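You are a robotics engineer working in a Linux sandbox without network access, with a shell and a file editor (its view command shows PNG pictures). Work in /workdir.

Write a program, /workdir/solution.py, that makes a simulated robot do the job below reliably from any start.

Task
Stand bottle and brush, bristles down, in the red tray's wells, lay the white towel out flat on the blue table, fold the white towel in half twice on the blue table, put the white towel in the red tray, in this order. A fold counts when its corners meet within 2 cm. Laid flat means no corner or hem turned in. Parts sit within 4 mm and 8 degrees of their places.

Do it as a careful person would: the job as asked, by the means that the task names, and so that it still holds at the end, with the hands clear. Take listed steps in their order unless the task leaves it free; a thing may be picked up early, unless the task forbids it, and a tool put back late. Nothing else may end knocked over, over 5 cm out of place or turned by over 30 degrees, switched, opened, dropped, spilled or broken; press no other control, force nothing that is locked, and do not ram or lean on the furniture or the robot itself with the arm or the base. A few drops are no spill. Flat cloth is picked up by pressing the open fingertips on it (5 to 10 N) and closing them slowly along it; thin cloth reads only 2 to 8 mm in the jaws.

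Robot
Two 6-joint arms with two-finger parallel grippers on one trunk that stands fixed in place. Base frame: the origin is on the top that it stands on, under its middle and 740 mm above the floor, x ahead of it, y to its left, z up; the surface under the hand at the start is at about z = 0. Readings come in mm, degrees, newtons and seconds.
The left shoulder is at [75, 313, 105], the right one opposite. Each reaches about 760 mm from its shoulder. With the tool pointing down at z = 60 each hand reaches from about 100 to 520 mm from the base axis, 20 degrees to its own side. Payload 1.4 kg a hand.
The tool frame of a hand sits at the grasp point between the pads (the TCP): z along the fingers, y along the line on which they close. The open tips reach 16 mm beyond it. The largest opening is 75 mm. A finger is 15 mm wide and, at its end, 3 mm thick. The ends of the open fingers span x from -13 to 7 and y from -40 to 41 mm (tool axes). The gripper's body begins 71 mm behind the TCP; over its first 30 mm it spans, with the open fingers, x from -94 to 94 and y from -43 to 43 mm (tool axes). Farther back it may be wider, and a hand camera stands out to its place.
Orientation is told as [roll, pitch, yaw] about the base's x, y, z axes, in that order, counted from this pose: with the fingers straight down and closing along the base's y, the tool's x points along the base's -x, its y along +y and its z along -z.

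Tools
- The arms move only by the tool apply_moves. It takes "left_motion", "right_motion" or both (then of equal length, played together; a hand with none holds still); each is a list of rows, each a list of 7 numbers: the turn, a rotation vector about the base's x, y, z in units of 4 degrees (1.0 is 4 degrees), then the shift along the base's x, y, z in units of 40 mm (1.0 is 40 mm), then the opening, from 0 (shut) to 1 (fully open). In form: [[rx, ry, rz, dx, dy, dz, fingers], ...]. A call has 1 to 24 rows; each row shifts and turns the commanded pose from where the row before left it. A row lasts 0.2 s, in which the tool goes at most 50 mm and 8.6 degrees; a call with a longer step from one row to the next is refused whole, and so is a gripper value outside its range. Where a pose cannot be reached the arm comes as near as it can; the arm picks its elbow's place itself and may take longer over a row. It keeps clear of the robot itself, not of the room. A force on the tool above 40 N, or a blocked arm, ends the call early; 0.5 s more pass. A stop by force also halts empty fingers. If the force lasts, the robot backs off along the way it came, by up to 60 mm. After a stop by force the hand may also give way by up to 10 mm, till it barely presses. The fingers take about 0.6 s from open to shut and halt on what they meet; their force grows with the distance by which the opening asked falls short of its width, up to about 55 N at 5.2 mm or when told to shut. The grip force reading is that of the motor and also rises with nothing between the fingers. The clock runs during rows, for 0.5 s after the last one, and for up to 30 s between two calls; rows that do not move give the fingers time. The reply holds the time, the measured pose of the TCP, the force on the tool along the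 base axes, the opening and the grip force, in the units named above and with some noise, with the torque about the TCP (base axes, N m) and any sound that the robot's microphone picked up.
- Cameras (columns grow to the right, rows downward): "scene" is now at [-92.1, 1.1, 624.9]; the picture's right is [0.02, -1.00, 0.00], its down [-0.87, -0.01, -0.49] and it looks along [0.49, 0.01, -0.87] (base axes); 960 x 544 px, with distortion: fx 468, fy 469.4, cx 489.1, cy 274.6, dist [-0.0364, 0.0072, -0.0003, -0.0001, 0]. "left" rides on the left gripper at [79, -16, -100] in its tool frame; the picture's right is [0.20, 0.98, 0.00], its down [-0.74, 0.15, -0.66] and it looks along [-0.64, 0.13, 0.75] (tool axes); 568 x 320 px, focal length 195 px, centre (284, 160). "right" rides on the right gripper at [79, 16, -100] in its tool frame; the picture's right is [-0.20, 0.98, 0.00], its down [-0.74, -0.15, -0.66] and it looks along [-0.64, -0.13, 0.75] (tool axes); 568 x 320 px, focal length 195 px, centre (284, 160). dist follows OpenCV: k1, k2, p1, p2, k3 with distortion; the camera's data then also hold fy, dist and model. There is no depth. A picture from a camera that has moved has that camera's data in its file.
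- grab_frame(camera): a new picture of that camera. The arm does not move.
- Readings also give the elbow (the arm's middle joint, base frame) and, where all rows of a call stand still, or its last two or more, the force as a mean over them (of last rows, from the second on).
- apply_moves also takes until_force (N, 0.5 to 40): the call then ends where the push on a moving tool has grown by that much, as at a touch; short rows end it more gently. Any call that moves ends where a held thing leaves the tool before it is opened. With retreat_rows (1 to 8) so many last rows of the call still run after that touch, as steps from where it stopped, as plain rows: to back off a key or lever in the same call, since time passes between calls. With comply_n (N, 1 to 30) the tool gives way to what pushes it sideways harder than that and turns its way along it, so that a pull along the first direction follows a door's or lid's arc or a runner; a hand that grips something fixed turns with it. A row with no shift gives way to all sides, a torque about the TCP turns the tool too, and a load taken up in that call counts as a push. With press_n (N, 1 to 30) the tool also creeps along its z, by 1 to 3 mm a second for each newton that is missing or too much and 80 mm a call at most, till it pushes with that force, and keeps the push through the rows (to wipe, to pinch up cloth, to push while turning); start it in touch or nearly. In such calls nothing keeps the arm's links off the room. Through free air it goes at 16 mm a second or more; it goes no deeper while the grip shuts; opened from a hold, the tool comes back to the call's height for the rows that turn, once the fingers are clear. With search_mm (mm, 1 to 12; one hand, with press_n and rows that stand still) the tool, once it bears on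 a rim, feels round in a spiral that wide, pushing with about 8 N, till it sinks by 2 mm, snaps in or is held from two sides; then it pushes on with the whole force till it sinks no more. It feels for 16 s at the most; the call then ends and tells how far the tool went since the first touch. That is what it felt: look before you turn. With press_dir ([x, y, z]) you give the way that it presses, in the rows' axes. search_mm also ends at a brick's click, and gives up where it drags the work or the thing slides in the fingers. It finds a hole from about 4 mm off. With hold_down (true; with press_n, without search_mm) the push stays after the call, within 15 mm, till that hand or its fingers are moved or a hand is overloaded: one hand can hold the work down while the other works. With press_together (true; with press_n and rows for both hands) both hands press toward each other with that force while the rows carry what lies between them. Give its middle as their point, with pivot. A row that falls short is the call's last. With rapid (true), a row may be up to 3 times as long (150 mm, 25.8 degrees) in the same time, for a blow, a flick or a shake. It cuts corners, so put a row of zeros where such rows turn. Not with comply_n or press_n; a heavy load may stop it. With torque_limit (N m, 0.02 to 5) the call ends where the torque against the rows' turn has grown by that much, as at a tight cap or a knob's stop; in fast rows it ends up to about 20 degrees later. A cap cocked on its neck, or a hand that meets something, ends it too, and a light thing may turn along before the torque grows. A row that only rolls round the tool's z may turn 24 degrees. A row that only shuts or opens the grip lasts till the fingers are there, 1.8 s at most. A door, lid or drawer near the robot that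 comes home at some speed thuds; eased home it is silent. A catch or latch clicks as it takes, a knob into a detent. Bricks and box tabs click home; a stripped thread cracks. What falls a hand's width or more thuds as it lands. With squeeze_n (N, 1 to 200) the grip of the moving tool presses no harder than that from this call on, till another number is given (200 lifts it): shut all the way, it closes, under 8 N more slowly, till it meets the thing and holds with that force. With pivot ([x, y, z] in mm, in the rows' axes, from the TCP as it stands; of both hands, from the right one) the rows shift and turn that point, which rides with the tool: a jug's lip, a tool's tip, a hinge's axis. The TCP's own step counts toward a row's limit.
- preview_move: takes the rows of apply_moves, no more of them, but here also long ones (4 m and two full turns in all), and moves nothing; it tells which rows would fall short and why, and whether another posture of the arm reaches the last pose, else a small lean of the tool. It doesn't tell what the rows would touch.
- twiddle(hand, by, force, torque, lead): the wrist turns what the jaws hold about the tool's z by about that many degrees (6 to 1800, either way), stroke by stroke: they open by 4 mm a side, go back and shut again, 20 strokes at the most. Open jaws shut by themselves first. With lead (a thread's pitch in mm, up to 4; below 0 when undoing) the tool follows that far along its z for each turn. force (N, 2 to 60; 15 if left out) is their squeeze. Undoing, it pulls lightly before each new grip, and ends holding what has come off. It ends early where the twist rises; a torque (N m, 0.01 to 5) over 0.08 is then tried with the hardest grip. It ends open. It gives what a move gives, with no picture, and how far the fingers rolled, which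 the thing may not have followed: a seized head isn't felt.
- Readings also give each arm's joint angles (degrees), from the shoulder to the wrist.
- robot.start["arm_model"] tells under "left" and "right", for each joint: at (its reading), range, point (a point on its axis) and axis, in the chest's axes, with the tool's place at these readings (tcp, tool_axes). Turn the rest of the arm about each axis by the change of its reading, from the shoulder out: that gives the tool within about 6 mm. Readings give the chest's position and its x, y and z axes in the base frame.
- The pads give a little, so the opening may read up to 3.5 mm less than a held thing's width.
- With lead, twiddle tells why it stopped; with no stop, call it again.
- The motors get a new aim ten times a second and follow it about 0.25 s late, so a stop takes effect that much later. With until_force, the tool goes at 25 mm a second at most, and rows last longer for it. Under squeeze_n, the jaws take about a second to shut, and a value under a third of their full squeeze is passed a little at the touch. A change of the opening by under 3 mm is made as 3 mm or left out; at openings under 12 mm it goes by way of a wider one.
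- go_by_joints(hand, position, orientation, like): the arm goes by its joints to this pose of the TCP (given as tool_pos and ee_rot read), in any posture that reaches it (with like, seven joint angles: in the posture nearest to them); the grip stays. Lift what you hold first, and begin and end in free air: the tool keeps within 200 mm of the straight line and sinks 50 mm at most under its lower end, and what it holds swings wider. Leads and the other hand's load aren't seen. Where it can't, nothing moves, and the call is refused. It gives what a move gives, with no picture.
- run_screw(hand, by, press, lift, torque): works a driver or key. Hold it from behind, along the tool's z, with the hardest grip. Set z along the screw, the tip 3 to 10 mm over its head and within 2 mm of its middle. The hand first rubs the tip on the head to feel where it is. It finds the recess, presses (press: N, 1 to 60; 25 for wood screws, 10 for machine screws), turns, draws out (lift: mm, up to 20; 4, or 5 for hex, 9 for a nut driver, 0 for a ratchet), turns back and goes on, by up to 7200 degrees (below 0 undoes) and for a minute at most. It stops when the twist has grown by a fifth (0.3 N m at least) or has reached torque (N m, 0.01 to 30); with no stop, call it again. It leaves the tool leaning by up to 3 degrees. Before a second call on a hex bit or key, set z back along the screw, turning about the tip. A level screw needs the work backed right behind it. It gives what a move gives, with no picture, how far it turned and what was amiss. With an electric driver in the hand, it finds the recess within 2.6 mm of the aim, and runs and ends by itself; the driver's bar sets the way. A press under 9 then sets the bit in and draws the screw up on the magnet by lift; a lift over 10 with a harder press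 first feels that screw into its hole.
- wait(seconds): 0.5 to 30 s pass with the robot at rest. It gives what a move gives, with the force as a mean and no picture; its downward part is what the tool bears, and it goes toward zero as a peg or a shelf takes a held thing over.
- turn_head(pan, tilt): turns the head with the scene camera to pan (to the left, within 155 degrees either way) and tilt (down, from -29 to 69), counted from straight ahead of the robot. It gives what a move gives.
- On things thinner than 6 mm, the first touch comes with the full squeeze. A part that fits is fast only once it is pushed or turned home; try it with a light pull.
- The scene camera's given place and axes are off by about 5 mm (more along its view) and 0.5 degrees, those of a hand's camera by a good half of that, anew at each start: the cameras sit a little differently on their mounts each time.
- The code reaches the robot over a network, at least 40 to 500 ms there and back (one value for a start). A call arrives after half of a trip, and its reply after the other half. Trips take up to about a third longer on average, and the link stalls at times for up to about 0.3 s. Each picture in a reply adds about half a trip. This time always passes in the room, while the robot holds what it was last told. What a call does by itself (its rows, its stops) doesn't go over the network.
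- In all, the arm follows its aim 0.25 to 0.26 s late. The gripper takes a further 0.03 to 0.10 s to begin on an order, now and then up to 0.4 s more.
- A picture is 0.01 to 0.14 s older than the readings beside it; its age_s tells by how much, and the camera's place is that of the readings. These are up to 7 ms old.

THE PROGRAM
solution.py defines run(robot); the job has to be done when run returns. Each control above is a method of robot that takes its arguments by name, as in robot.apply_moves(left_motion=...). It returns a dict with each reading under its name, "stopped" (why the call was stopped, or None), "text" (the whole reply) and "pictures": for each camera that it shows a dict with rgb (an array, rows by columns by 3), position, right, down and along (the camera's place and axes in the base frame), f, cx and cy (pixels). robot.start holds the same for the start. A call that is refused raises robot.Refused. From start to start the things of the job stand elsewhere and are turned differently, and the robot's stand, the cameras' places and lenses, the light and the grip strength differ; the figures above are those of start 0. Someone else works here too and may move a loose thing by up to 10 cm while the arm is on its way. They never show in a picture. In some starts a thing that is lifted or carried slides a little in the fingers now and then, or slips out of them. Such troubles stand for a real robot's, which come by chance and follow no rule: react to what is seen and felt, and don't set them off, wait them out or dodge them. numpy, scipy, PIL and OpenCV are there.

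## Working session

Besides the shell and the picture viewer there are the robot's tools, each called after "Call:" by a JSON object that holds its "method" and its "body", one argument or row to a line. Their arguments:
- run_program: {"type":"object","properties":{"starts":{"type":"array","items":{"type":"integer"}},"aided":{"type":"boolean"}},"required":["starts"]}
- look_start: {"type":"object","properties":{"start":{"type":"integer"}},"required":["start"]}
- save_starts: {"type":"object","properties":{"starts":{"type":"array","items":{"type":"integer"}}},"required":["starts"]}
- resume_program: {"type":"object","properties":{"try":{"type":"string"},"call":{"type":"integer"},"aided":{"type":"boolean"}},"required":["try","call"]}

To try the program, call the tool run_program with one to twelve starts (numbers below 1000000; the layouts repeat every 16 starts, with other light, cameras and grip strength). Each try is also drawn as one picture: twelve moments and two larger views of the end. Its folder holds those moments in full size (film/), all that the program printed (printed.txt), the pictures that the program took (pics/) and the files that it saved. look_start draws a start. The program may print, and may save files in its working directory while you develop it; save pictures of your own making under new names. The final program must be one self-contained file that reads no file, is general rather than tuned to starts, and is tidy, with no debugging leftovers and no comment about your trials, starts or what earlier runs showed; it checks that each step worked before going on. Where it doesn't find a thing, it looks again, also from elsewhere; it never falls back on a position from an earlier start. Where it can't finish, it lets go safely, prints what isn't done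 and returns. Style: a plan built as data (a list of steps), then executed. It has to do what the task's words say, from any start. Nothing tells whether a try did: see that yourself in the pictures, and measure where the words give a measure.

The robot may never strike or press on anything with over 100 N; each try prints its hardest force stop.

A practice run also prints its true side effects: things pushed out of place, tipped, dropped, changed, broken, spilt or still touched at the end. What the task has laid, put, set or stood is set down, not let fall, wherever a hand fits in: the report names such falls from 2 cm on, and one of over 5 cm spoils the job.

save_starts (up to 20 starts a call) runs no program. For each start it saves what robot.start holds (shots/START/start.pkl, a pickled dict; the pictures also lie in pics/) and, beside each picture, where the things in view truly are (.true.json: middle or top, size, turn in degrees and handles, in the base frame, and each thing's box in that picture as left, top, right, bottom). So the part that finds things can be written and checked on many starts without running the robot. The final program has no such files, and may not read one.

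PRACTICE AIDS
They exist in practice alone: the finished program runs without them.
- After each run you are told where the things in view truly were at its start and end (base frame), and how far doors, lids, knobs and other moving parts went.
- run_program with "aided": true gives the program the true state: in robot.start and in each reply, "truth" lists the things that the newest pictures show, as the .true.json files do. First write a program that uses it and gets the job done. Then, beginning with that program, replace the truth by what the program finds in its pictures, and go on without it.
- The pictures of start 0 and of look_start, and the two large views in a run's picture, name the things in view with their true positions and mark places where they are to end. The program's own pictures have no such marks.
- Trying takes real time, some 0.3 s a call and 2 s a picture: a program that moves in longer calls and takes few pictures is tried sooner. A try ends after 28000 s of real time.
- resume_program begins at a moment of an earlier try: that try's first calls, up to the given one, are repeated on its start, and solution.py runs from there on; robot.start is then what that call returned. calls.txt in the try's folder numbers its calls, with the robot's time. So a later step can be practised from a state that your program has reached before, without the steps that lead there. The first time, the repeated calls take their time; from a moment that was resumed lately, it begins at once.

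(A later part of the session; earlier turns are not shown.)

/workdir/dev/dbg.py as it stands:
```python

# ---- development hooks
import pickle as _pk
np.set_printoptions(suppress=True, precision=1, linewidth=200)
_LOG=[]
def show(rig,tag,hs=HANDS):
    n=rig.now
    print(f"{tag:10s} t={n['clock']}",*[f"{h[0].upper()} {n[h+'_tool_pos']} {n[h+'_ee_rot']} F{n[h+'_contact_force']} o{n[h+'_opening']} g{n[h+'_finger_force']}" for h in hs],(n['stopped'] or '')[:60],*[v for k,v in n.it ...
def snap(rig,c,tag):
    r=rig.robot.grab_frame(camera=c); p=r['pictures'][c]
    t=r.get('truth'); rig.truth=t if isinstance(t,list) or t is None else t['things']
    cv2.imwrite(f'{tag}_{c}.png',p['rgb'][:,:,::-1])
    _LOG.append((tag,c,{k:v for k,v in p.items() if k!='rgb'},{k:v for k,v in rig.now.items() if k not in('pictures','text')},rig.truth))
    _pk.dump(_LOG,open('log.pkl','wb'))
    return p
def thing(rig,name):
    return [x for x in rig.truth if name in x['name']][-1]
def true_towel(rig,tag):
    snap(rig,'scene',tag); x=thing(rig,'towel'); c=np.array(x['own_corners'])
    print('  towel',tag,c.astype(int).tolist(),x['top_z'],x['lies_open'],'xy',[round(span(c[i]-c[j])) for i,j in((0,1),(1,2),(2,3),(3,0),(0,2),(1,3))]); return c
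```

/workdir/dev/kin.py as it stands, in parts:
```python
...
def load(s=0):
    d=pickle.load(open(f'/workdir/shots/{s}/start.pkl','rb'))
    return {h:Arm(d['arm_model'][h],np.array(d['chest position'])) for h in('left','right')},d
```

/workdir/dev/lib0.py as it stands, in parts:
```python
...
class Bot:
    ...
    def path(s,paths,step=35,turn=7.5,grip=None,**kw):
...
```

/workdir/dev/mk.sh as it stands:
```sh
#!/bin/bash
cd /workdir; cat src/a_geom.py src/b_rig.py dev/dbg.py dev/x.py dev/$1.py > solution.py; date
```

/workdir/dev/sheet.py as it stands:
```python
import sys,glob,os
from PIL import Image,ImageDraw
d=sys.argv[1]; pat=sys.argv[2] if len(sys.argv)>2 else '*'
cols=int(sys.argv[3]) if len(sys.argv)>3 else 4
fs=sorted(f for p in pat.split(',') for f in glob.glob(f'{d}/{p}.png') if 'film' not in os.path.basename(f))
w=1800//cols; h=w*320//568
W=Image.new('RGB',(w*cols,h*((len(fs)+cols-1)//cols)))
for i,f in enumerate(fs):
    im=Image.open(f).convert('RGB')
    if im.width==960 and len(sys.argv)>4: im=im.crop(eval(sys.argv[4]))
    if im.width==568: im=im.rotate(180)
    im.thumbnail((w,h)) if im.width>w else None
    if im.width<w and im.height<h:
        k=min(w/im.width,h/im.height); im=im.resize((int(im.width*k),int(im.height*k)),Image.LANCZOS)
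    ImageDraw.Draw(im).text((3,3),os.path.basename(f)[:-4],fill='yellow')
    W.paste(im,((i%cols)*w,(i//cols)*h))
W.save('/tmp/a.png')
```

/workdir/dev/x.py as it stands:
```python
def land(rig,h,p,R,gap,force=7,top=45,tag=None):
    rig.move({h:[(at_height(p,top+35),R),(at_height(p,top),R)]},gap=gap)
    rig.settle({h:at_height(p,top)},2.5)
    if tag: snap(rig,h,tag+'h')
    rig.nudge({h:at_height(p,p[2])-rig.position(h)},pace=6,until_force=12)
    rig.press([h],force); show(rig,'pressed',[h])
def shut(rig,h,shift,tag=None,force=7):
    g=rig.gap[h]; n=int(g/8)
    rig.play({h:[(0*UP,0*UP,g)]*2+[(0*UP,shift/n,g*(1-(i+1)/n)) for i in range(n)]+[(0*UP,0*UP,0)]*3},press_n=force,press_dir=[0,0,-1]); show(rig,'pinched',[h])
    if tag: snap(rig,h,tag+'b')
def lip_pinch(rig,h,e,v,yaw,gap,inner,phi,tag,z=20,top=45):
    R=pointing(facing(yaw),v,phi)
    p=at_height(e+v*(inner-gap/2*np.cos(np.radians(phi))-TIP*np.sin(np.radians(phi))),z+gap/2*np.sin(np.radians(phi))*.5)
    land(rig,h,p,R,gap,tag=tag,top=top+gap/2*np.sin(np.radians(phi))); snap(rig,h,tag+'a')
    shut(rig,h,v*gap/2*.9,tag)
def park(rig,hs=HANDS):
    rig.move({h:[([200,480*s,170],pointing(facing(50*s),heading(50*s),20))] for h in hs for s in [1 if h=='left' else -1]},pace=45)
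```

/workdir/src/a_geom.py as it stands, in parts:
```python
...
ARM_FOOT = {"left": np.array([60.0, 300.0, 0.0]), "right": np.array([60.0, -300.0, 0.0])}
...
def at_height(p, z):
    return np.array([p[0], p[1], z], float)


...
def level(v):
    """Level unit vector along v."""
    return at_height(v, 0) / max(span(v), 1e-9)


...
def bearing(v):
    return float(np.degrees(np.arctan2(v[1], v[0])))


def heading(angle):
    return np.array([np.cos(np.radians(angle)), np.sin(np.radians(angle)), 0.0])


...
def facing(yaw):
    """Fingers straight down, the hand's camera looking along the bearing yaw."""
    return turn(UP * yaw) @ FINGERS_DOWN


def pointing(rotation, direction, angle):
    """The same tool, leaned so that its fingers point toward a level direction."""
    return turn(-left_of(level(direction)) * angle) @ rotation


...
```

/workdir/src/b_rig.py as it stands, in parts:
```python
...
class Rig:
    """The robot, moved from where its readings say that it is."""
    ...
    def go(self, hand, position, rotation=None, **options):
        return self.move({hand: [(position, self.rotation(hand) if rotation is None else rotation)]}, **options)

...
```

Call:
{"method": "resume_program", "body": {
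  "try": "014_start0",
  "call": 110,
  "aided": true
}}

```text
start 0: the program ran to its end; ended at 212 s after 36 calls; force stops 1, the hardest at 40 N; side effects: none; picture: runs/018_start0/film.png
truly, at the start (base frame, mm): green spotter bottle middle [471.0, 396.0, 62.0], turned 180.0 degrees; tamping brush middle [511.0, 201.0, 53.0], turned -144.0 degrees; white towel middle [343.0, -215.0, 9.0], its own corners [[350.0, -307.0, 9.0], [555.0, -96.0, 18.0], [234.0, -71.0, 3.0], [179.0, -355.0, 3.0]], 67% lying open; blue table top [265.0, 10.0, 0.0], turned -90.0 degrees; red tray top [265.0, 168.0, 4.0], turned 90.0 degrees; red tray middle [265.0, 200.0, 18.0], turned 90.0 degrees; red carpet disc middle [291.0, -570.0, 24.0], turned 90.0 degrees; blue carpet disc middle [237.0, -570.0, 24.0], turned 90.0 degrees; clear press plate middle [255.0, 830.0, 20.0], turned 90.0 degrees; disc stand middle [210.0, -570.0, 9.0], turned 90.0 degrees; clear press plate middle [165.0, 830.0, 20.0], turned 90.0 degrees; green carpet disc middle [183.0, -570.0, 24.0], turned 90.0 degrees; plate board middle [165.0, 830.0, 9.0], turned 90.0 degrees; collecting vial middle [300.0, -665.0, 28.0], turned 90.0 degrees; yellow carpet disc middle [129.0, -570.0, 24.0], turned 90.0 degrees; collecting vial middle [248.0, -665.0, 28.0], turned 90.0 degrees
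truly, at the end (base frame, mm): green spotter bottle middle [471.0, 396.0, 62.0], turned 180.0 degrees; tamping brush middle [511.0, 201.0, 53.0], turned -144.0 degrees; white towel middle [263.0, 161.0, 16.0], its own corners [[340.0, 61.0, 20.0], [336.0, 55.0, 7.0], [332.0, 74.0, 30.0], [321.0, 52.0, 19.0]], 27% lying open; blue table top [265.0, 10.0, 0.0], turned -90.0 degrees; red tray top [265.0, 168.0, 4.0], turned 90.0 degrees; green carpet disc middle [183.0, -570.0, 24.0], turned 90.0 degrees; blue carpet disc middle [237.0, -570.0, 24.0], turned 90.0 degrees; yellow carpet disc middle [129.0, -570.0, 24.0], turned 90.0 degrees; disc stand middle [210.0, -570.0, 9.0], turned 90.0 degrees; red carpet disc middle [291.0, -570.0, 24.0], turned 90.0 degrees; collecting vial middle [196.0, -665.0, 28.0], turned 90.0 degrees; collecting vial middle [248.0, -665.0, 28.0], turned 90.0 degrees; collecting vial middle [144.0, -665.0, 28.0], turned 90.0 degrees; collecting vial middle [300.0, -665.0, 28.0], turned 90.0 degrees; red tray middle [265.0, 200.0, 18.0], turned 90.0 degrees; white extractor lid middle [65.0, -745.0, 21.0], turned 90.0 degrees
  towel 00 [[413, -403, 21], [411, -412, 3], [401, -403, 27], [391, -428, 11]] 35.0 0.27 xy [9, 13, 27, 33, 12, 26]
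02         t=182.7 L [340.4, -184.1, 40.0] [-56.4, -1.1, -0.7] F[-0.9, 2.2, 5.0] o56.1 g0.1 
  towel 02 [[413, -403, 21], [411, -412, 3], [401, -403, 27], [391, -428, 11]] 35.0 0.27 xy [9, 13, 27, 33, 12, 26]
03         t=185.2 L [350.7, -207.4, 40.8] [-56.0, -0.4, 0.5] F[-1.3, 6.9, 3.1] o56.1 g0.1 
  towel 03 [[413, -403, 21], [411, -412, 3], [401, -403, 27], [391, -428, 11]] 35.0 0.27 xy [9, 13, 27, 33, 12, 26]
pinched    t=187.5 L [345.9, -214.3, 38.6] [-56.7, -0.9, 0.1] F[0.8, -0.5, 1.0] o47.9 g0.0 stopped in row 4 (left hand): the force on the tool passed i
05         t=190.3 L [344.9, -212.2, 49.9] [-55.9, -0.3, 0.1] F[-0.6, -0.2, -2.0] o5.4 g55.2 
  towel 05 [[414, -401, 20], [411, -411, 3], [403, -396, 27], [395, -421, 14]] 43.0 0.27 xy [10, 17, 26, 28, 12, 19]
06         t=195.3 L [267.6, -12.9, 109.7] [-45.3, 0.1, -0.2] F[0.8, -1.2, -1.3] o5.4 g54.9 
  towel 06 [[348, -160, 20], [345, -171, 3], [336, -157, 27], [329, -182, 14]] 106.0 0.22 xy [11, 17, 26, 29, 12, 19]
07         t=198.1 L [269.3, 67.6, 110.8] [-45.3, -0.9, 0.2] F[2.9, -1.3, -0.1] o5.4 g55.1 
  towel 07 [[347, -86, 20], [344, -96, 3], [335, -82, 26], [328, -107, 14]] 109.0 0.23 xy [10, 17, 26, 28, 13, 19]
08         t=200.9 L [260.0, 164.7, 94.2] [-35.9, 0.5, -0.3] F[-3.8, -1.5, -2.3] o5.1 g55.0 
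  towel 08 [[338, -5, 15], [333, -8, 3], [328, 4, 40], [319, -6, 9]] 95.0 0.23 xy [6, 13, 13, 19, 13, 14]
09         t=204.2 L [269.8, 248.7, 46.7] [-1.0, -0.9, 0.1] F[0.1, 0.5, 1.1] o4.4 g54.8 
  towel 09 [[341, 61, 20], [335, 55, 7], [332, 74, 30], [321, 52, 19]] 44.0 0.26 xy [8, 19, 25, 22, 16, 14]
10         t=206.2 L [270.3, 252.8, 46.1] [0.3, -1.1, 0.2] F[0.7, 1.0, 1.1] o44.5 g0.1 
  towel 10 [[340, 61, 20], [336, 55, 7], [332, 74, 30], [321, 52, 19]] 41.0 0.27 xy [7, 19, 25, 21, 15, 15]
11         t=211.2 L [199.0, 475.7, 171.5] [0.1, -20.0, 49.6] F[-2.0, -2.8, -3.6] o44.5 g0.1 
  towel 11 [[340, 61, 20], [336, 55, 7], [332, 74, 30], [321, 52, 19]] 41.0 0.27 xy [7, 19, 25, 21, 15, 15]
```

```bash
cd /workdir; python dev/sheet.py runs/018_start0 '01*,02_left,03_left,04*,05*,06*,07_scene,08_scene,09_left,10_left,11_scene' 4 '(260,100,700,350)'
```

```text
(no output)
```

View /tmp/a.png

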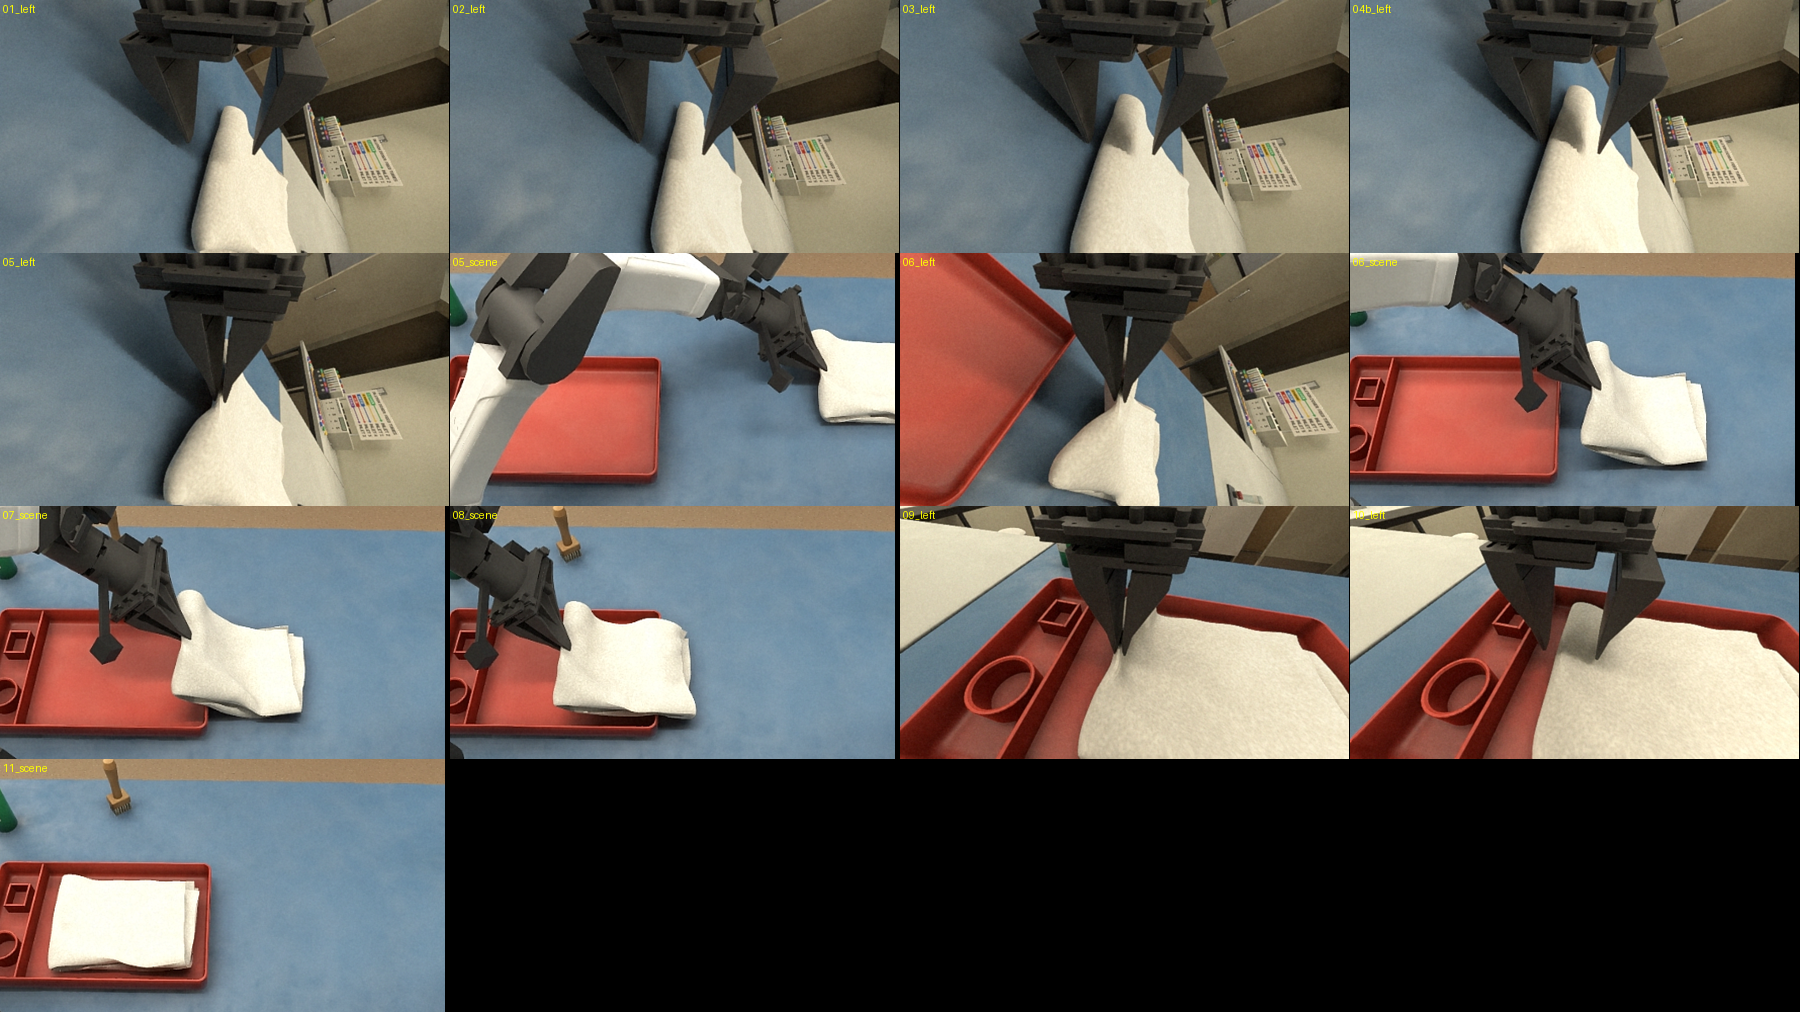

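```bash
cd /workdir; cat > dev/e13.py <<'E'
def run(robot):
    rig=Rig(robot); h='left'
    rig.now=robot.turn_head(pan=0,tilt=55); park(rig); snap(rig,'scene','00'); print(rig.now['head pan, tilt'])
    for i,(p,yaw,t) in enumerate([([270,330,110],0,0),([300,330,70],0,0),([200,330,70],0,0),([250,300,70],60,0),([300,300,70],70,0),([300,330,200],0,25)]):
        rig.go(h,p,pointing(facing(yaw),heading(yaw),t)); snap(rig,h,f'0{i+1}'); show(rig,str(i),[h])
    for i,p in enumerate([[471,396,0],[511,201,0]]):
        d=level(p-ARM_FOOT[h]); R=pointing(facing(bearing(d)),d,25)
        rig.go(h,at_height(p-d*70,200),R); snap(rig,h,f'1{i}a')
        rig.go(h,at_height(p-d*70,100),R); snap(rig,h,f'1{i}b')
        rig.go(h,at_height(p,75),R,pace=15); snap(rig,h,f'1{i}c'); show(rig,str(i),[h])
        rig.go(h,at_height(p-d*70,100),R); rig.go(h,at_height(p-d*70,200),R)
    park(rig); rig.now=robot.turn_head(pan=25,tilt=45); snap(rig,'scene','20')
E
dev/mk.sh e13
```

```text
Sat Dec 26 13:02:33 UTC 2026
```

Call:
{"method": "run_program", "body": {
  "starts": [0],
  "aided": true
}}

```text
start 0: the program ran to its end; ended at 40 s after 34 calls; force stops 0; side effects: none; picture: runs/019_start0/film.png
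truly, at the start (base frame, mm): green spotter bottle middle [471.0, 396.0, 62.0], turned 180.0 degrees; tamping brush middle [511.0, 201.0, 53.0], turned -144.0 degrees; white towel middle [343.0, -215.0, 9.0], its own corners [[350.0, -307.0, 9.0], [555.0, -96.0, 18.0], [234.0, -71.0, 3.0], [179.0, -355.0, 3.0]], 67% lying open; blue table top [265.0, 10.0, 0.0], turned -90.0 degrees; red tray top [265.0, 168.0, 4.0], turned 90.0 degrees; red tray middle [265.0, 200.0, 18.0], turned 90.0 degrees; red carpet disc middle [291.0, -570.0, 24.0], turned 90.0 degrees; blue carpet disc middle [237.0, -570.0, 24.0], turned 90.0 degrees; clear press plate middle [255.0, 830.0, 20.0], turned 90.0 degrees; disc stand middle [210.0, -570.0, 9.0], turned 90.0 degrees; clear press plate middle [165.0, 830.0, 20.0], turned 90.0 degrees; green carpet disc middle [183.0, -570.0, 24.0], turned 90.0 degrees; plate board middle [165.0, 830.0, 9.0], turned 90.0 degrees; collecting vial middle [300.0, -665.0, 28.0], turned 90.0 degrees; yellow carpet disc middle [129.0, -570.0, 24.0], turned 90.0 degrees; collecting vial middle [248.0, -665.0, 28.0], turned 90.0 degrees
truly, at the end (base frame, mm): green spotter bottle middle [471.0, 396.0, 62.0], turned 180.0 degrees; tamping brush middle [511.0, 201.0, 53.0], turned -144.0 degrees; white towel middle [343.0, -215.0, 9.0], its own corners [[350.0, -307.0, 9.0], [555.0, -96.0, 18.0], [234.0, -71.0, 3.0], [179.0, -355.0, 3.0]], 67% lying open; blue table top [265.0, 10.0, 0.0], turned -90.0 degrees; red tray top [265.0, 168.0, 4.0], turned 90.0 degrees; green carpet disc middle [183.0, -570.0, 24.0], turned 90.0 degrees; blue carpet disc middle [237.0, -570.0, 24.0], turned 90.0 degrees; yellow carpet disc middle [129.0, -570.0,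 24.0], turned 90.0 degrees; disc stand middle [210.0, -570.0, 9.0], turned 90.0 degrees; red carpet disc middle [291.0, -570.0, 24.0], turned 90.0 degrees; collecting vial middle [196.0, -665.0, 28.0], turned 90.0 degrees; collecting vial middle [248.0, -665.0, 28.0], turned 90.0 degrees; collecting vial middle [144.0, -665.0, 28.0], turned 90.0 degrees; collecting vial middle [300.0, -665.0, 28.0], turned 90.0 degrees; red tray middle [265.0, 200.0, 18.0], turned 90.0 degrees; white extractor lid middle [65.0, -745.0, 21.0], turned 90.0 degrees
[0.0, 55.1]
0          t=6.4 L [265.7, 330.7, 107.5] [0.7, -0.5, 1.4] F[-1.9, -0.8, -0.8] o75.1 g0.1 
1          t=8.0 L [297.6, 330.6, 71.0] [0.2, 0.3, 0.0] F[-2.7, 0.5, -1.4] o75.1 g0.0 
2          t=9.7 L [208.5, 329.5, 69.7] [0.1, -0.3, -0.6] F[1.5, -1.0, 1.7] o75.1 g0.1 
3          t=12.7 L [243.6, 298.4, 68.9] [-0.2, 0.3, 59.3] F[0.2, 0.0, 0.4] o75.1 g0.1 
4          t=14.3 L [299.0, 299.9, 70.5] [-0.2, 0.0, 70.5] F[-3.4, 0.1, -1.1] o75.1 g0.1 
5          t=17.6 L [304.6, 329.4, 195.3] [-0.2, -24.7, 0.2] F[-0.8, -0.1, -2.7] o75.1 g0.1 
0          t=23.9 L [466.1, 395.7, 73.1] [-0.1, -24.6, 13.4] F[-4.5, -0.2, -0.9] o75.1 g0.1 
1          t=32.9 L [505.7, 202.1, 76.8] [0.2, -25.2, -12.7] F[-3.9, 0.2, -1.5] o75.1 g0.1
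```

```bash
cd /workdir; python dev/sheet.py runs/019_start0 '0*,1*,20*' 4
```

```text
(no output)
```

View /tmp/a.png

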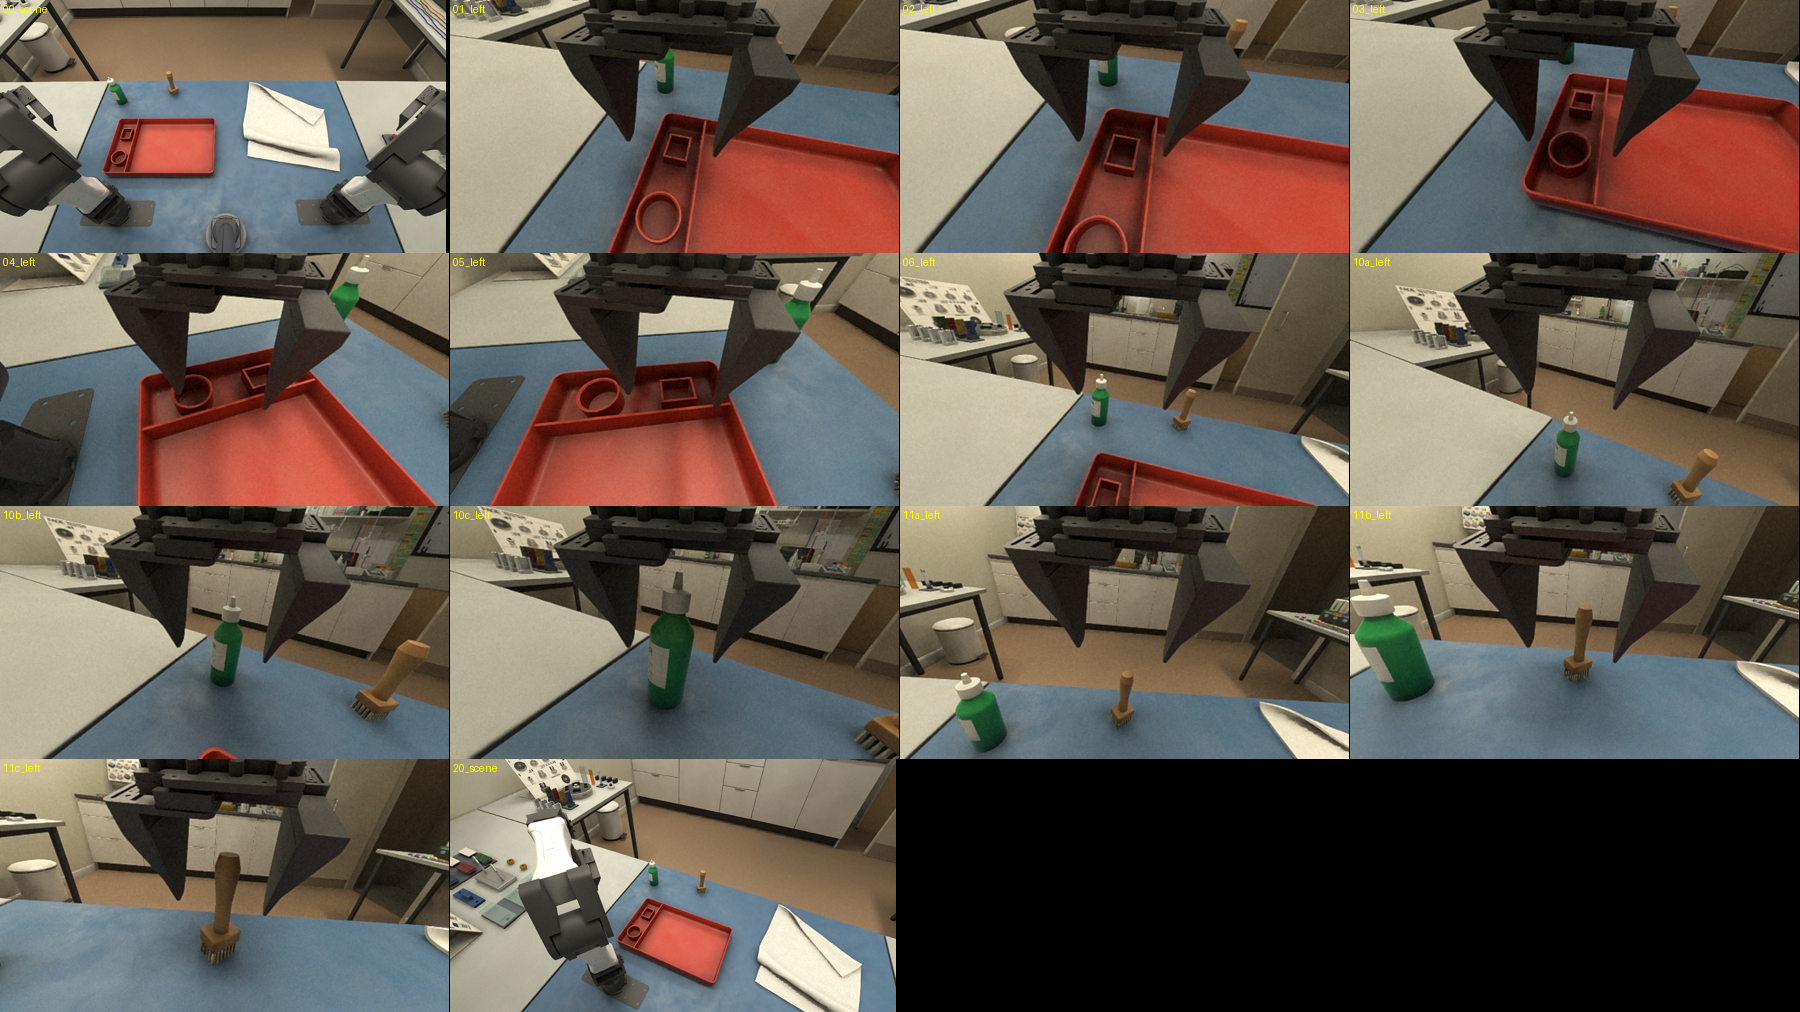

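```bash
cd /workdir; python - <<'E'
import cv2,numpy as np
def L(n,box,k):
    im=cv2.imread(f'runs/019_start0/{n}.png')
    if im.shape[1]==568: im=im[::-1,::-1]
    im=im[box[1]:box[3],box[0]:box[2]]
    im=(255*(im/255.)**.7).astype(np.uint8)
    return cv2.resize(im,None,fx=k,fy=k,interpolation=cv2.INTER_CUBIC)
a=np.hstack([L('02_left',(190,120,350,320),4),L('11c_left',(230,100,330,300),4),L('10c_left',(220,70,340,270),4)])
b=np.hstack([L('05_left',(100,120,380,230),4),L('11b_left',(240,120,340,230),4)])
cv2.imwrite('/tmp/a.png',np.vstack([a,b]))
E
```

```text
(no output)
```

View /tmp/a.png

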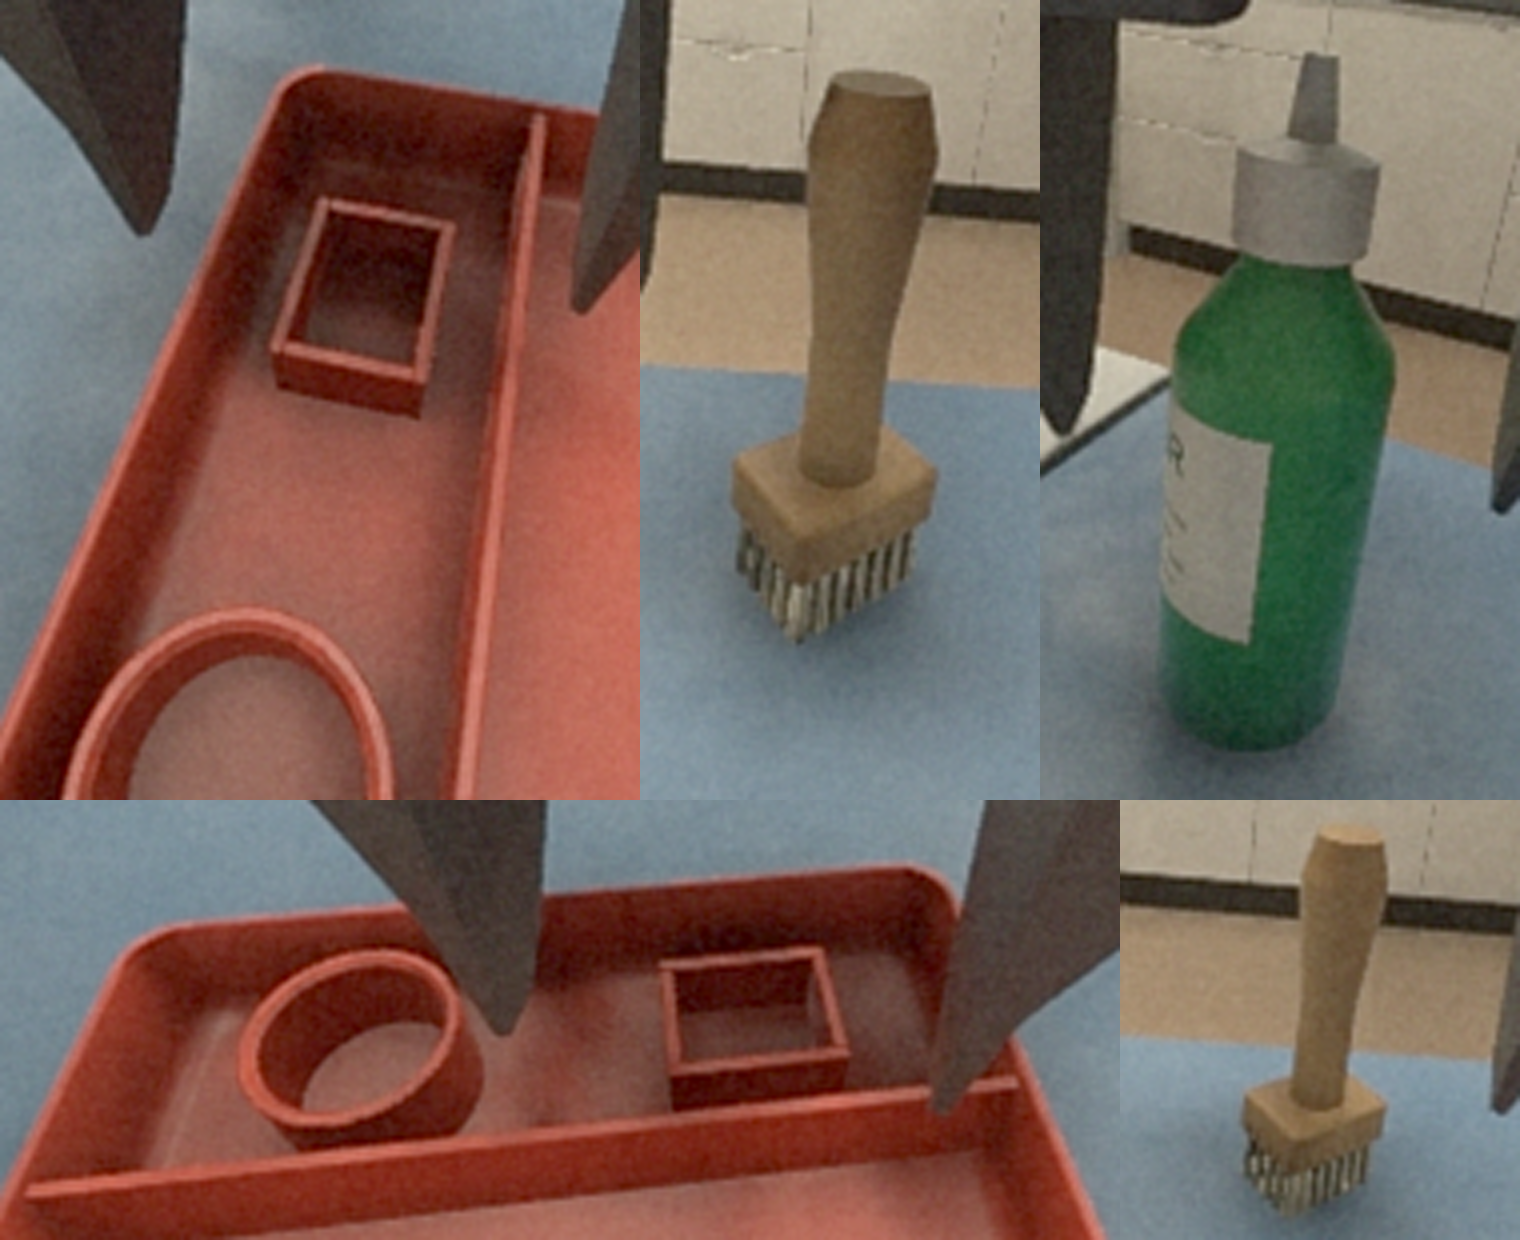

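```bash
cd /workdir; cat > src/c_view.py <<'E'

# ---------------------------------------------------------------- pictures

class View:
    """A picture with its camera's place."""

    def __init__(self, picture):
        self.rgb = cv2.GaussianBlur(np.asarray(picture["rgb"], np.float32), (0, 0), 0.6)
        self.origin = np.array(picture["position"], float)
        self.axes = np.array([picture["right"], picture["down"], picture["along"]], float)
        self.focal = np.array([picture["f"], picture.get("fy") or picture["f"]], float)
        self.centre = np.array([picture["cx"], picture["cy"]], float) - 0.5
        self.distortion = np.array(picture.get("dist") or [0.0] * 5, float)

    def project(self, points):
        local = (np.asarray(points, float) - self.origin) @ self.axes.T
        depth = np.maximum(local[..., 2], 1.0)
        x, y = local[..., 0] / depth, local[..., 1] / depth
        k1, k2, p1, p2, k3 = self.distortion
        r2 = np.minimum(x * x + y * y, 3.0)
        gain = 1 + r2 * (k1 + r2 * (k2 + r2 * k3))
        bent = [x * gain + 2 * p1 * x * y + p2 * (r2 + 2 * x * x), y * gain + 2 * p2 * x * y + p1 * (r2 + 2 * y * y)]
        return np.stack(bent, -1) * self.focal + self.centre

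    def on_plane(self, pixels, z):
        flat = (np.asarray(pixels, float) - self.centre) / self.focal
        straight = cv2.undistortPoints(flat.reshape(-1, 1, 2), np.eye(3), self.distortion).reshape(flat.shape)
        rays = straight @ self.axes[:2] + self.axes[2]
        return self.origin + rays * (z - self.origin[2]) / np.minimum(rays[..., 2:], -1e-3)


def sample(image, pixels):
    """Interpolated values of an image at a two-dimensional array of pixels; zero outside it."""
    pixels = np.clip(pixels, -1e4, 1e4).astype(np.float32)
    return cv2.remap(image, pixels[..., 0], pixels[..., 1], cv2.INTER_LINEAR)

E
cat > dev/off.py <<'E'
import sys,pickle,json,glob,os
for f in ('a_geom','b_rig','c_view','d_vision'):
    if os.path.exists(f'/workdir/src/{f}.py'): exec(open(f'/workdir/src/{f}.py').read())
np.set_printoptions(suppress=True, precision=1, linewidth=200)
def logged(run):
    d=glob.glob(f'/workdir/runs/{run:03d}_*')[0] if isinstance(run,int) else run
    out={}
    for tag,c,p,n,t in pickle.load(open(d+'/log.pkl','rb')):
        p=dict(p); p['rgb']=cv2.imread(f'{d}/{tag}_{c}.png')[:,:,::-1].copy(); out[f'{tag}_{c}']=(p,n,t)
    return out
def shot(s):
    d=pickle.load(open(f'/workdir/shots/{s}/start.pkl','rb'))
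    return d,json.load(open(f'/workdir/shots/{s}/pics/000_scene.true.json'))['things']
def save(ims,cols,path='/tmp/a.png'):
    ims=[np.clip(i if i.ndim==3 else np.dstack([i]*3),0,255).astype(np.uint8) for i in ims]
    H=max(i.shape[0] for i in ims); W=max(i.shape[1] for i in ims)
    S=np.zeros((H*((len(ims)+cols-1)//cols),W*cols,3),np.uint8)
    for k,i in enumerate(ims): S[k//cols*H:k//cols*H+i.shape[0],k%cols*W:k%cols*W+i.shape[1]]=i
    cv2.imwrite(path,S[:,:,::-1])
E
cat > /tmp/t.py <<'E'
exec(open('/workdir/dev/off.py').read())
L=logged(19)
print({k:v for k,v in L['02_left'][0].items() if k!='rgb'}); print({k:v for k,v in L['00_scene'][0].items() if k!='rgb'})
ims=[]
for k,z in [('00_scene',35),('01_left',35),('02_left',35),('03_left',35),('05_left',35)]:
    v=View(L[k][0])
    X,Y=np.meshgrid(np.arange(385,145,-.25),np.arange(385,280,-.25),indexing='ij')
    im=sample(v.rgb,v.project(np.dstack([X,Y,X*0+z])))
    for x in range(150,381,10): im[int((385-x)*4),::4]=255 if x%50==0 else 160
    for y in range(290,381,10): im[::4,int((385-y)*4)]=255 if y%50==0 else 160
    ims.append(im)
save(ims,5)
E
python /tmp/t.py
```

```text
{'position': array([220.2, 314.1, 171. ]), 'right': array([-0.2,  1. ,  0. ]), 'down': array([0.7, 0.2, 0.7]), 'along': array([ 0.6,  0.1, -0.8]), 'f': 194.6, 'cx': 284.0, 'cy': 160.0, 'age_s': 0.135}
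{'position': array([-86. ,  -0.1, 631.6]), 'right': array([-0., -1.,  0.]), 'down': array([-0.8,  0. , -0.6]), 'along': array([ 0.6, -0. , -0.8]), 'f': 468.0, 'cx': 489.1, 'cy': 274.6, 'fy': 469.4, 'dist': array([-0.,  0., -0., -0.,  0.]), 'model': 'radial', 'age_s': 0.131}Traceback (most recent call last):
  File "/tmp/t.py", line 6, in <module>
    v=View(L[k][0])
  File "<string>", line 13, in __init__
ValueError: The truth value of an array with more than one element is ambiguous. Use a.any() or a.all()
```

View /tmp/a.png

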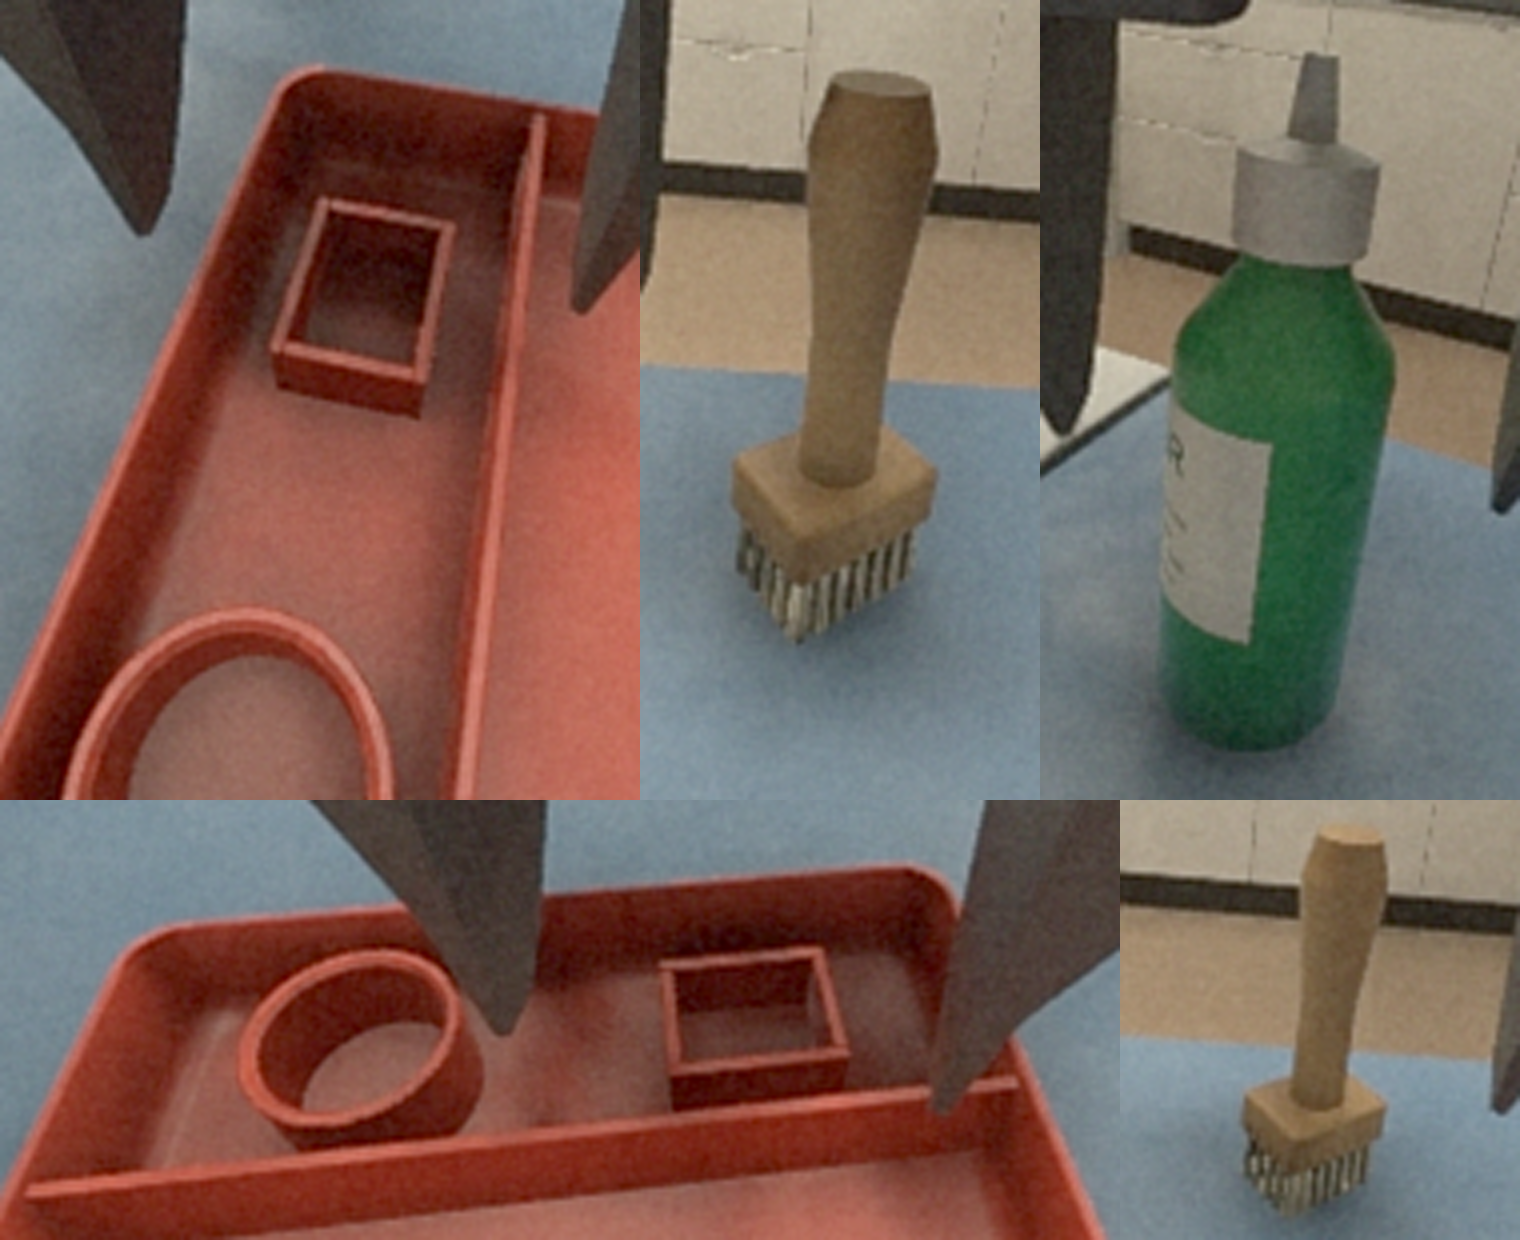

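```bash
cd /workdir; sed -i 's/picture.get("dist") or \[0.0\] \* 5/picture.get("dist", np.zeros(5))/; s/picture.get("fy") or picture\["f"\]/picture.get("fy", picture["f"])/' src/c_view.py; python /tmp/t.py >/dev/null
```

```text
(no output)
```

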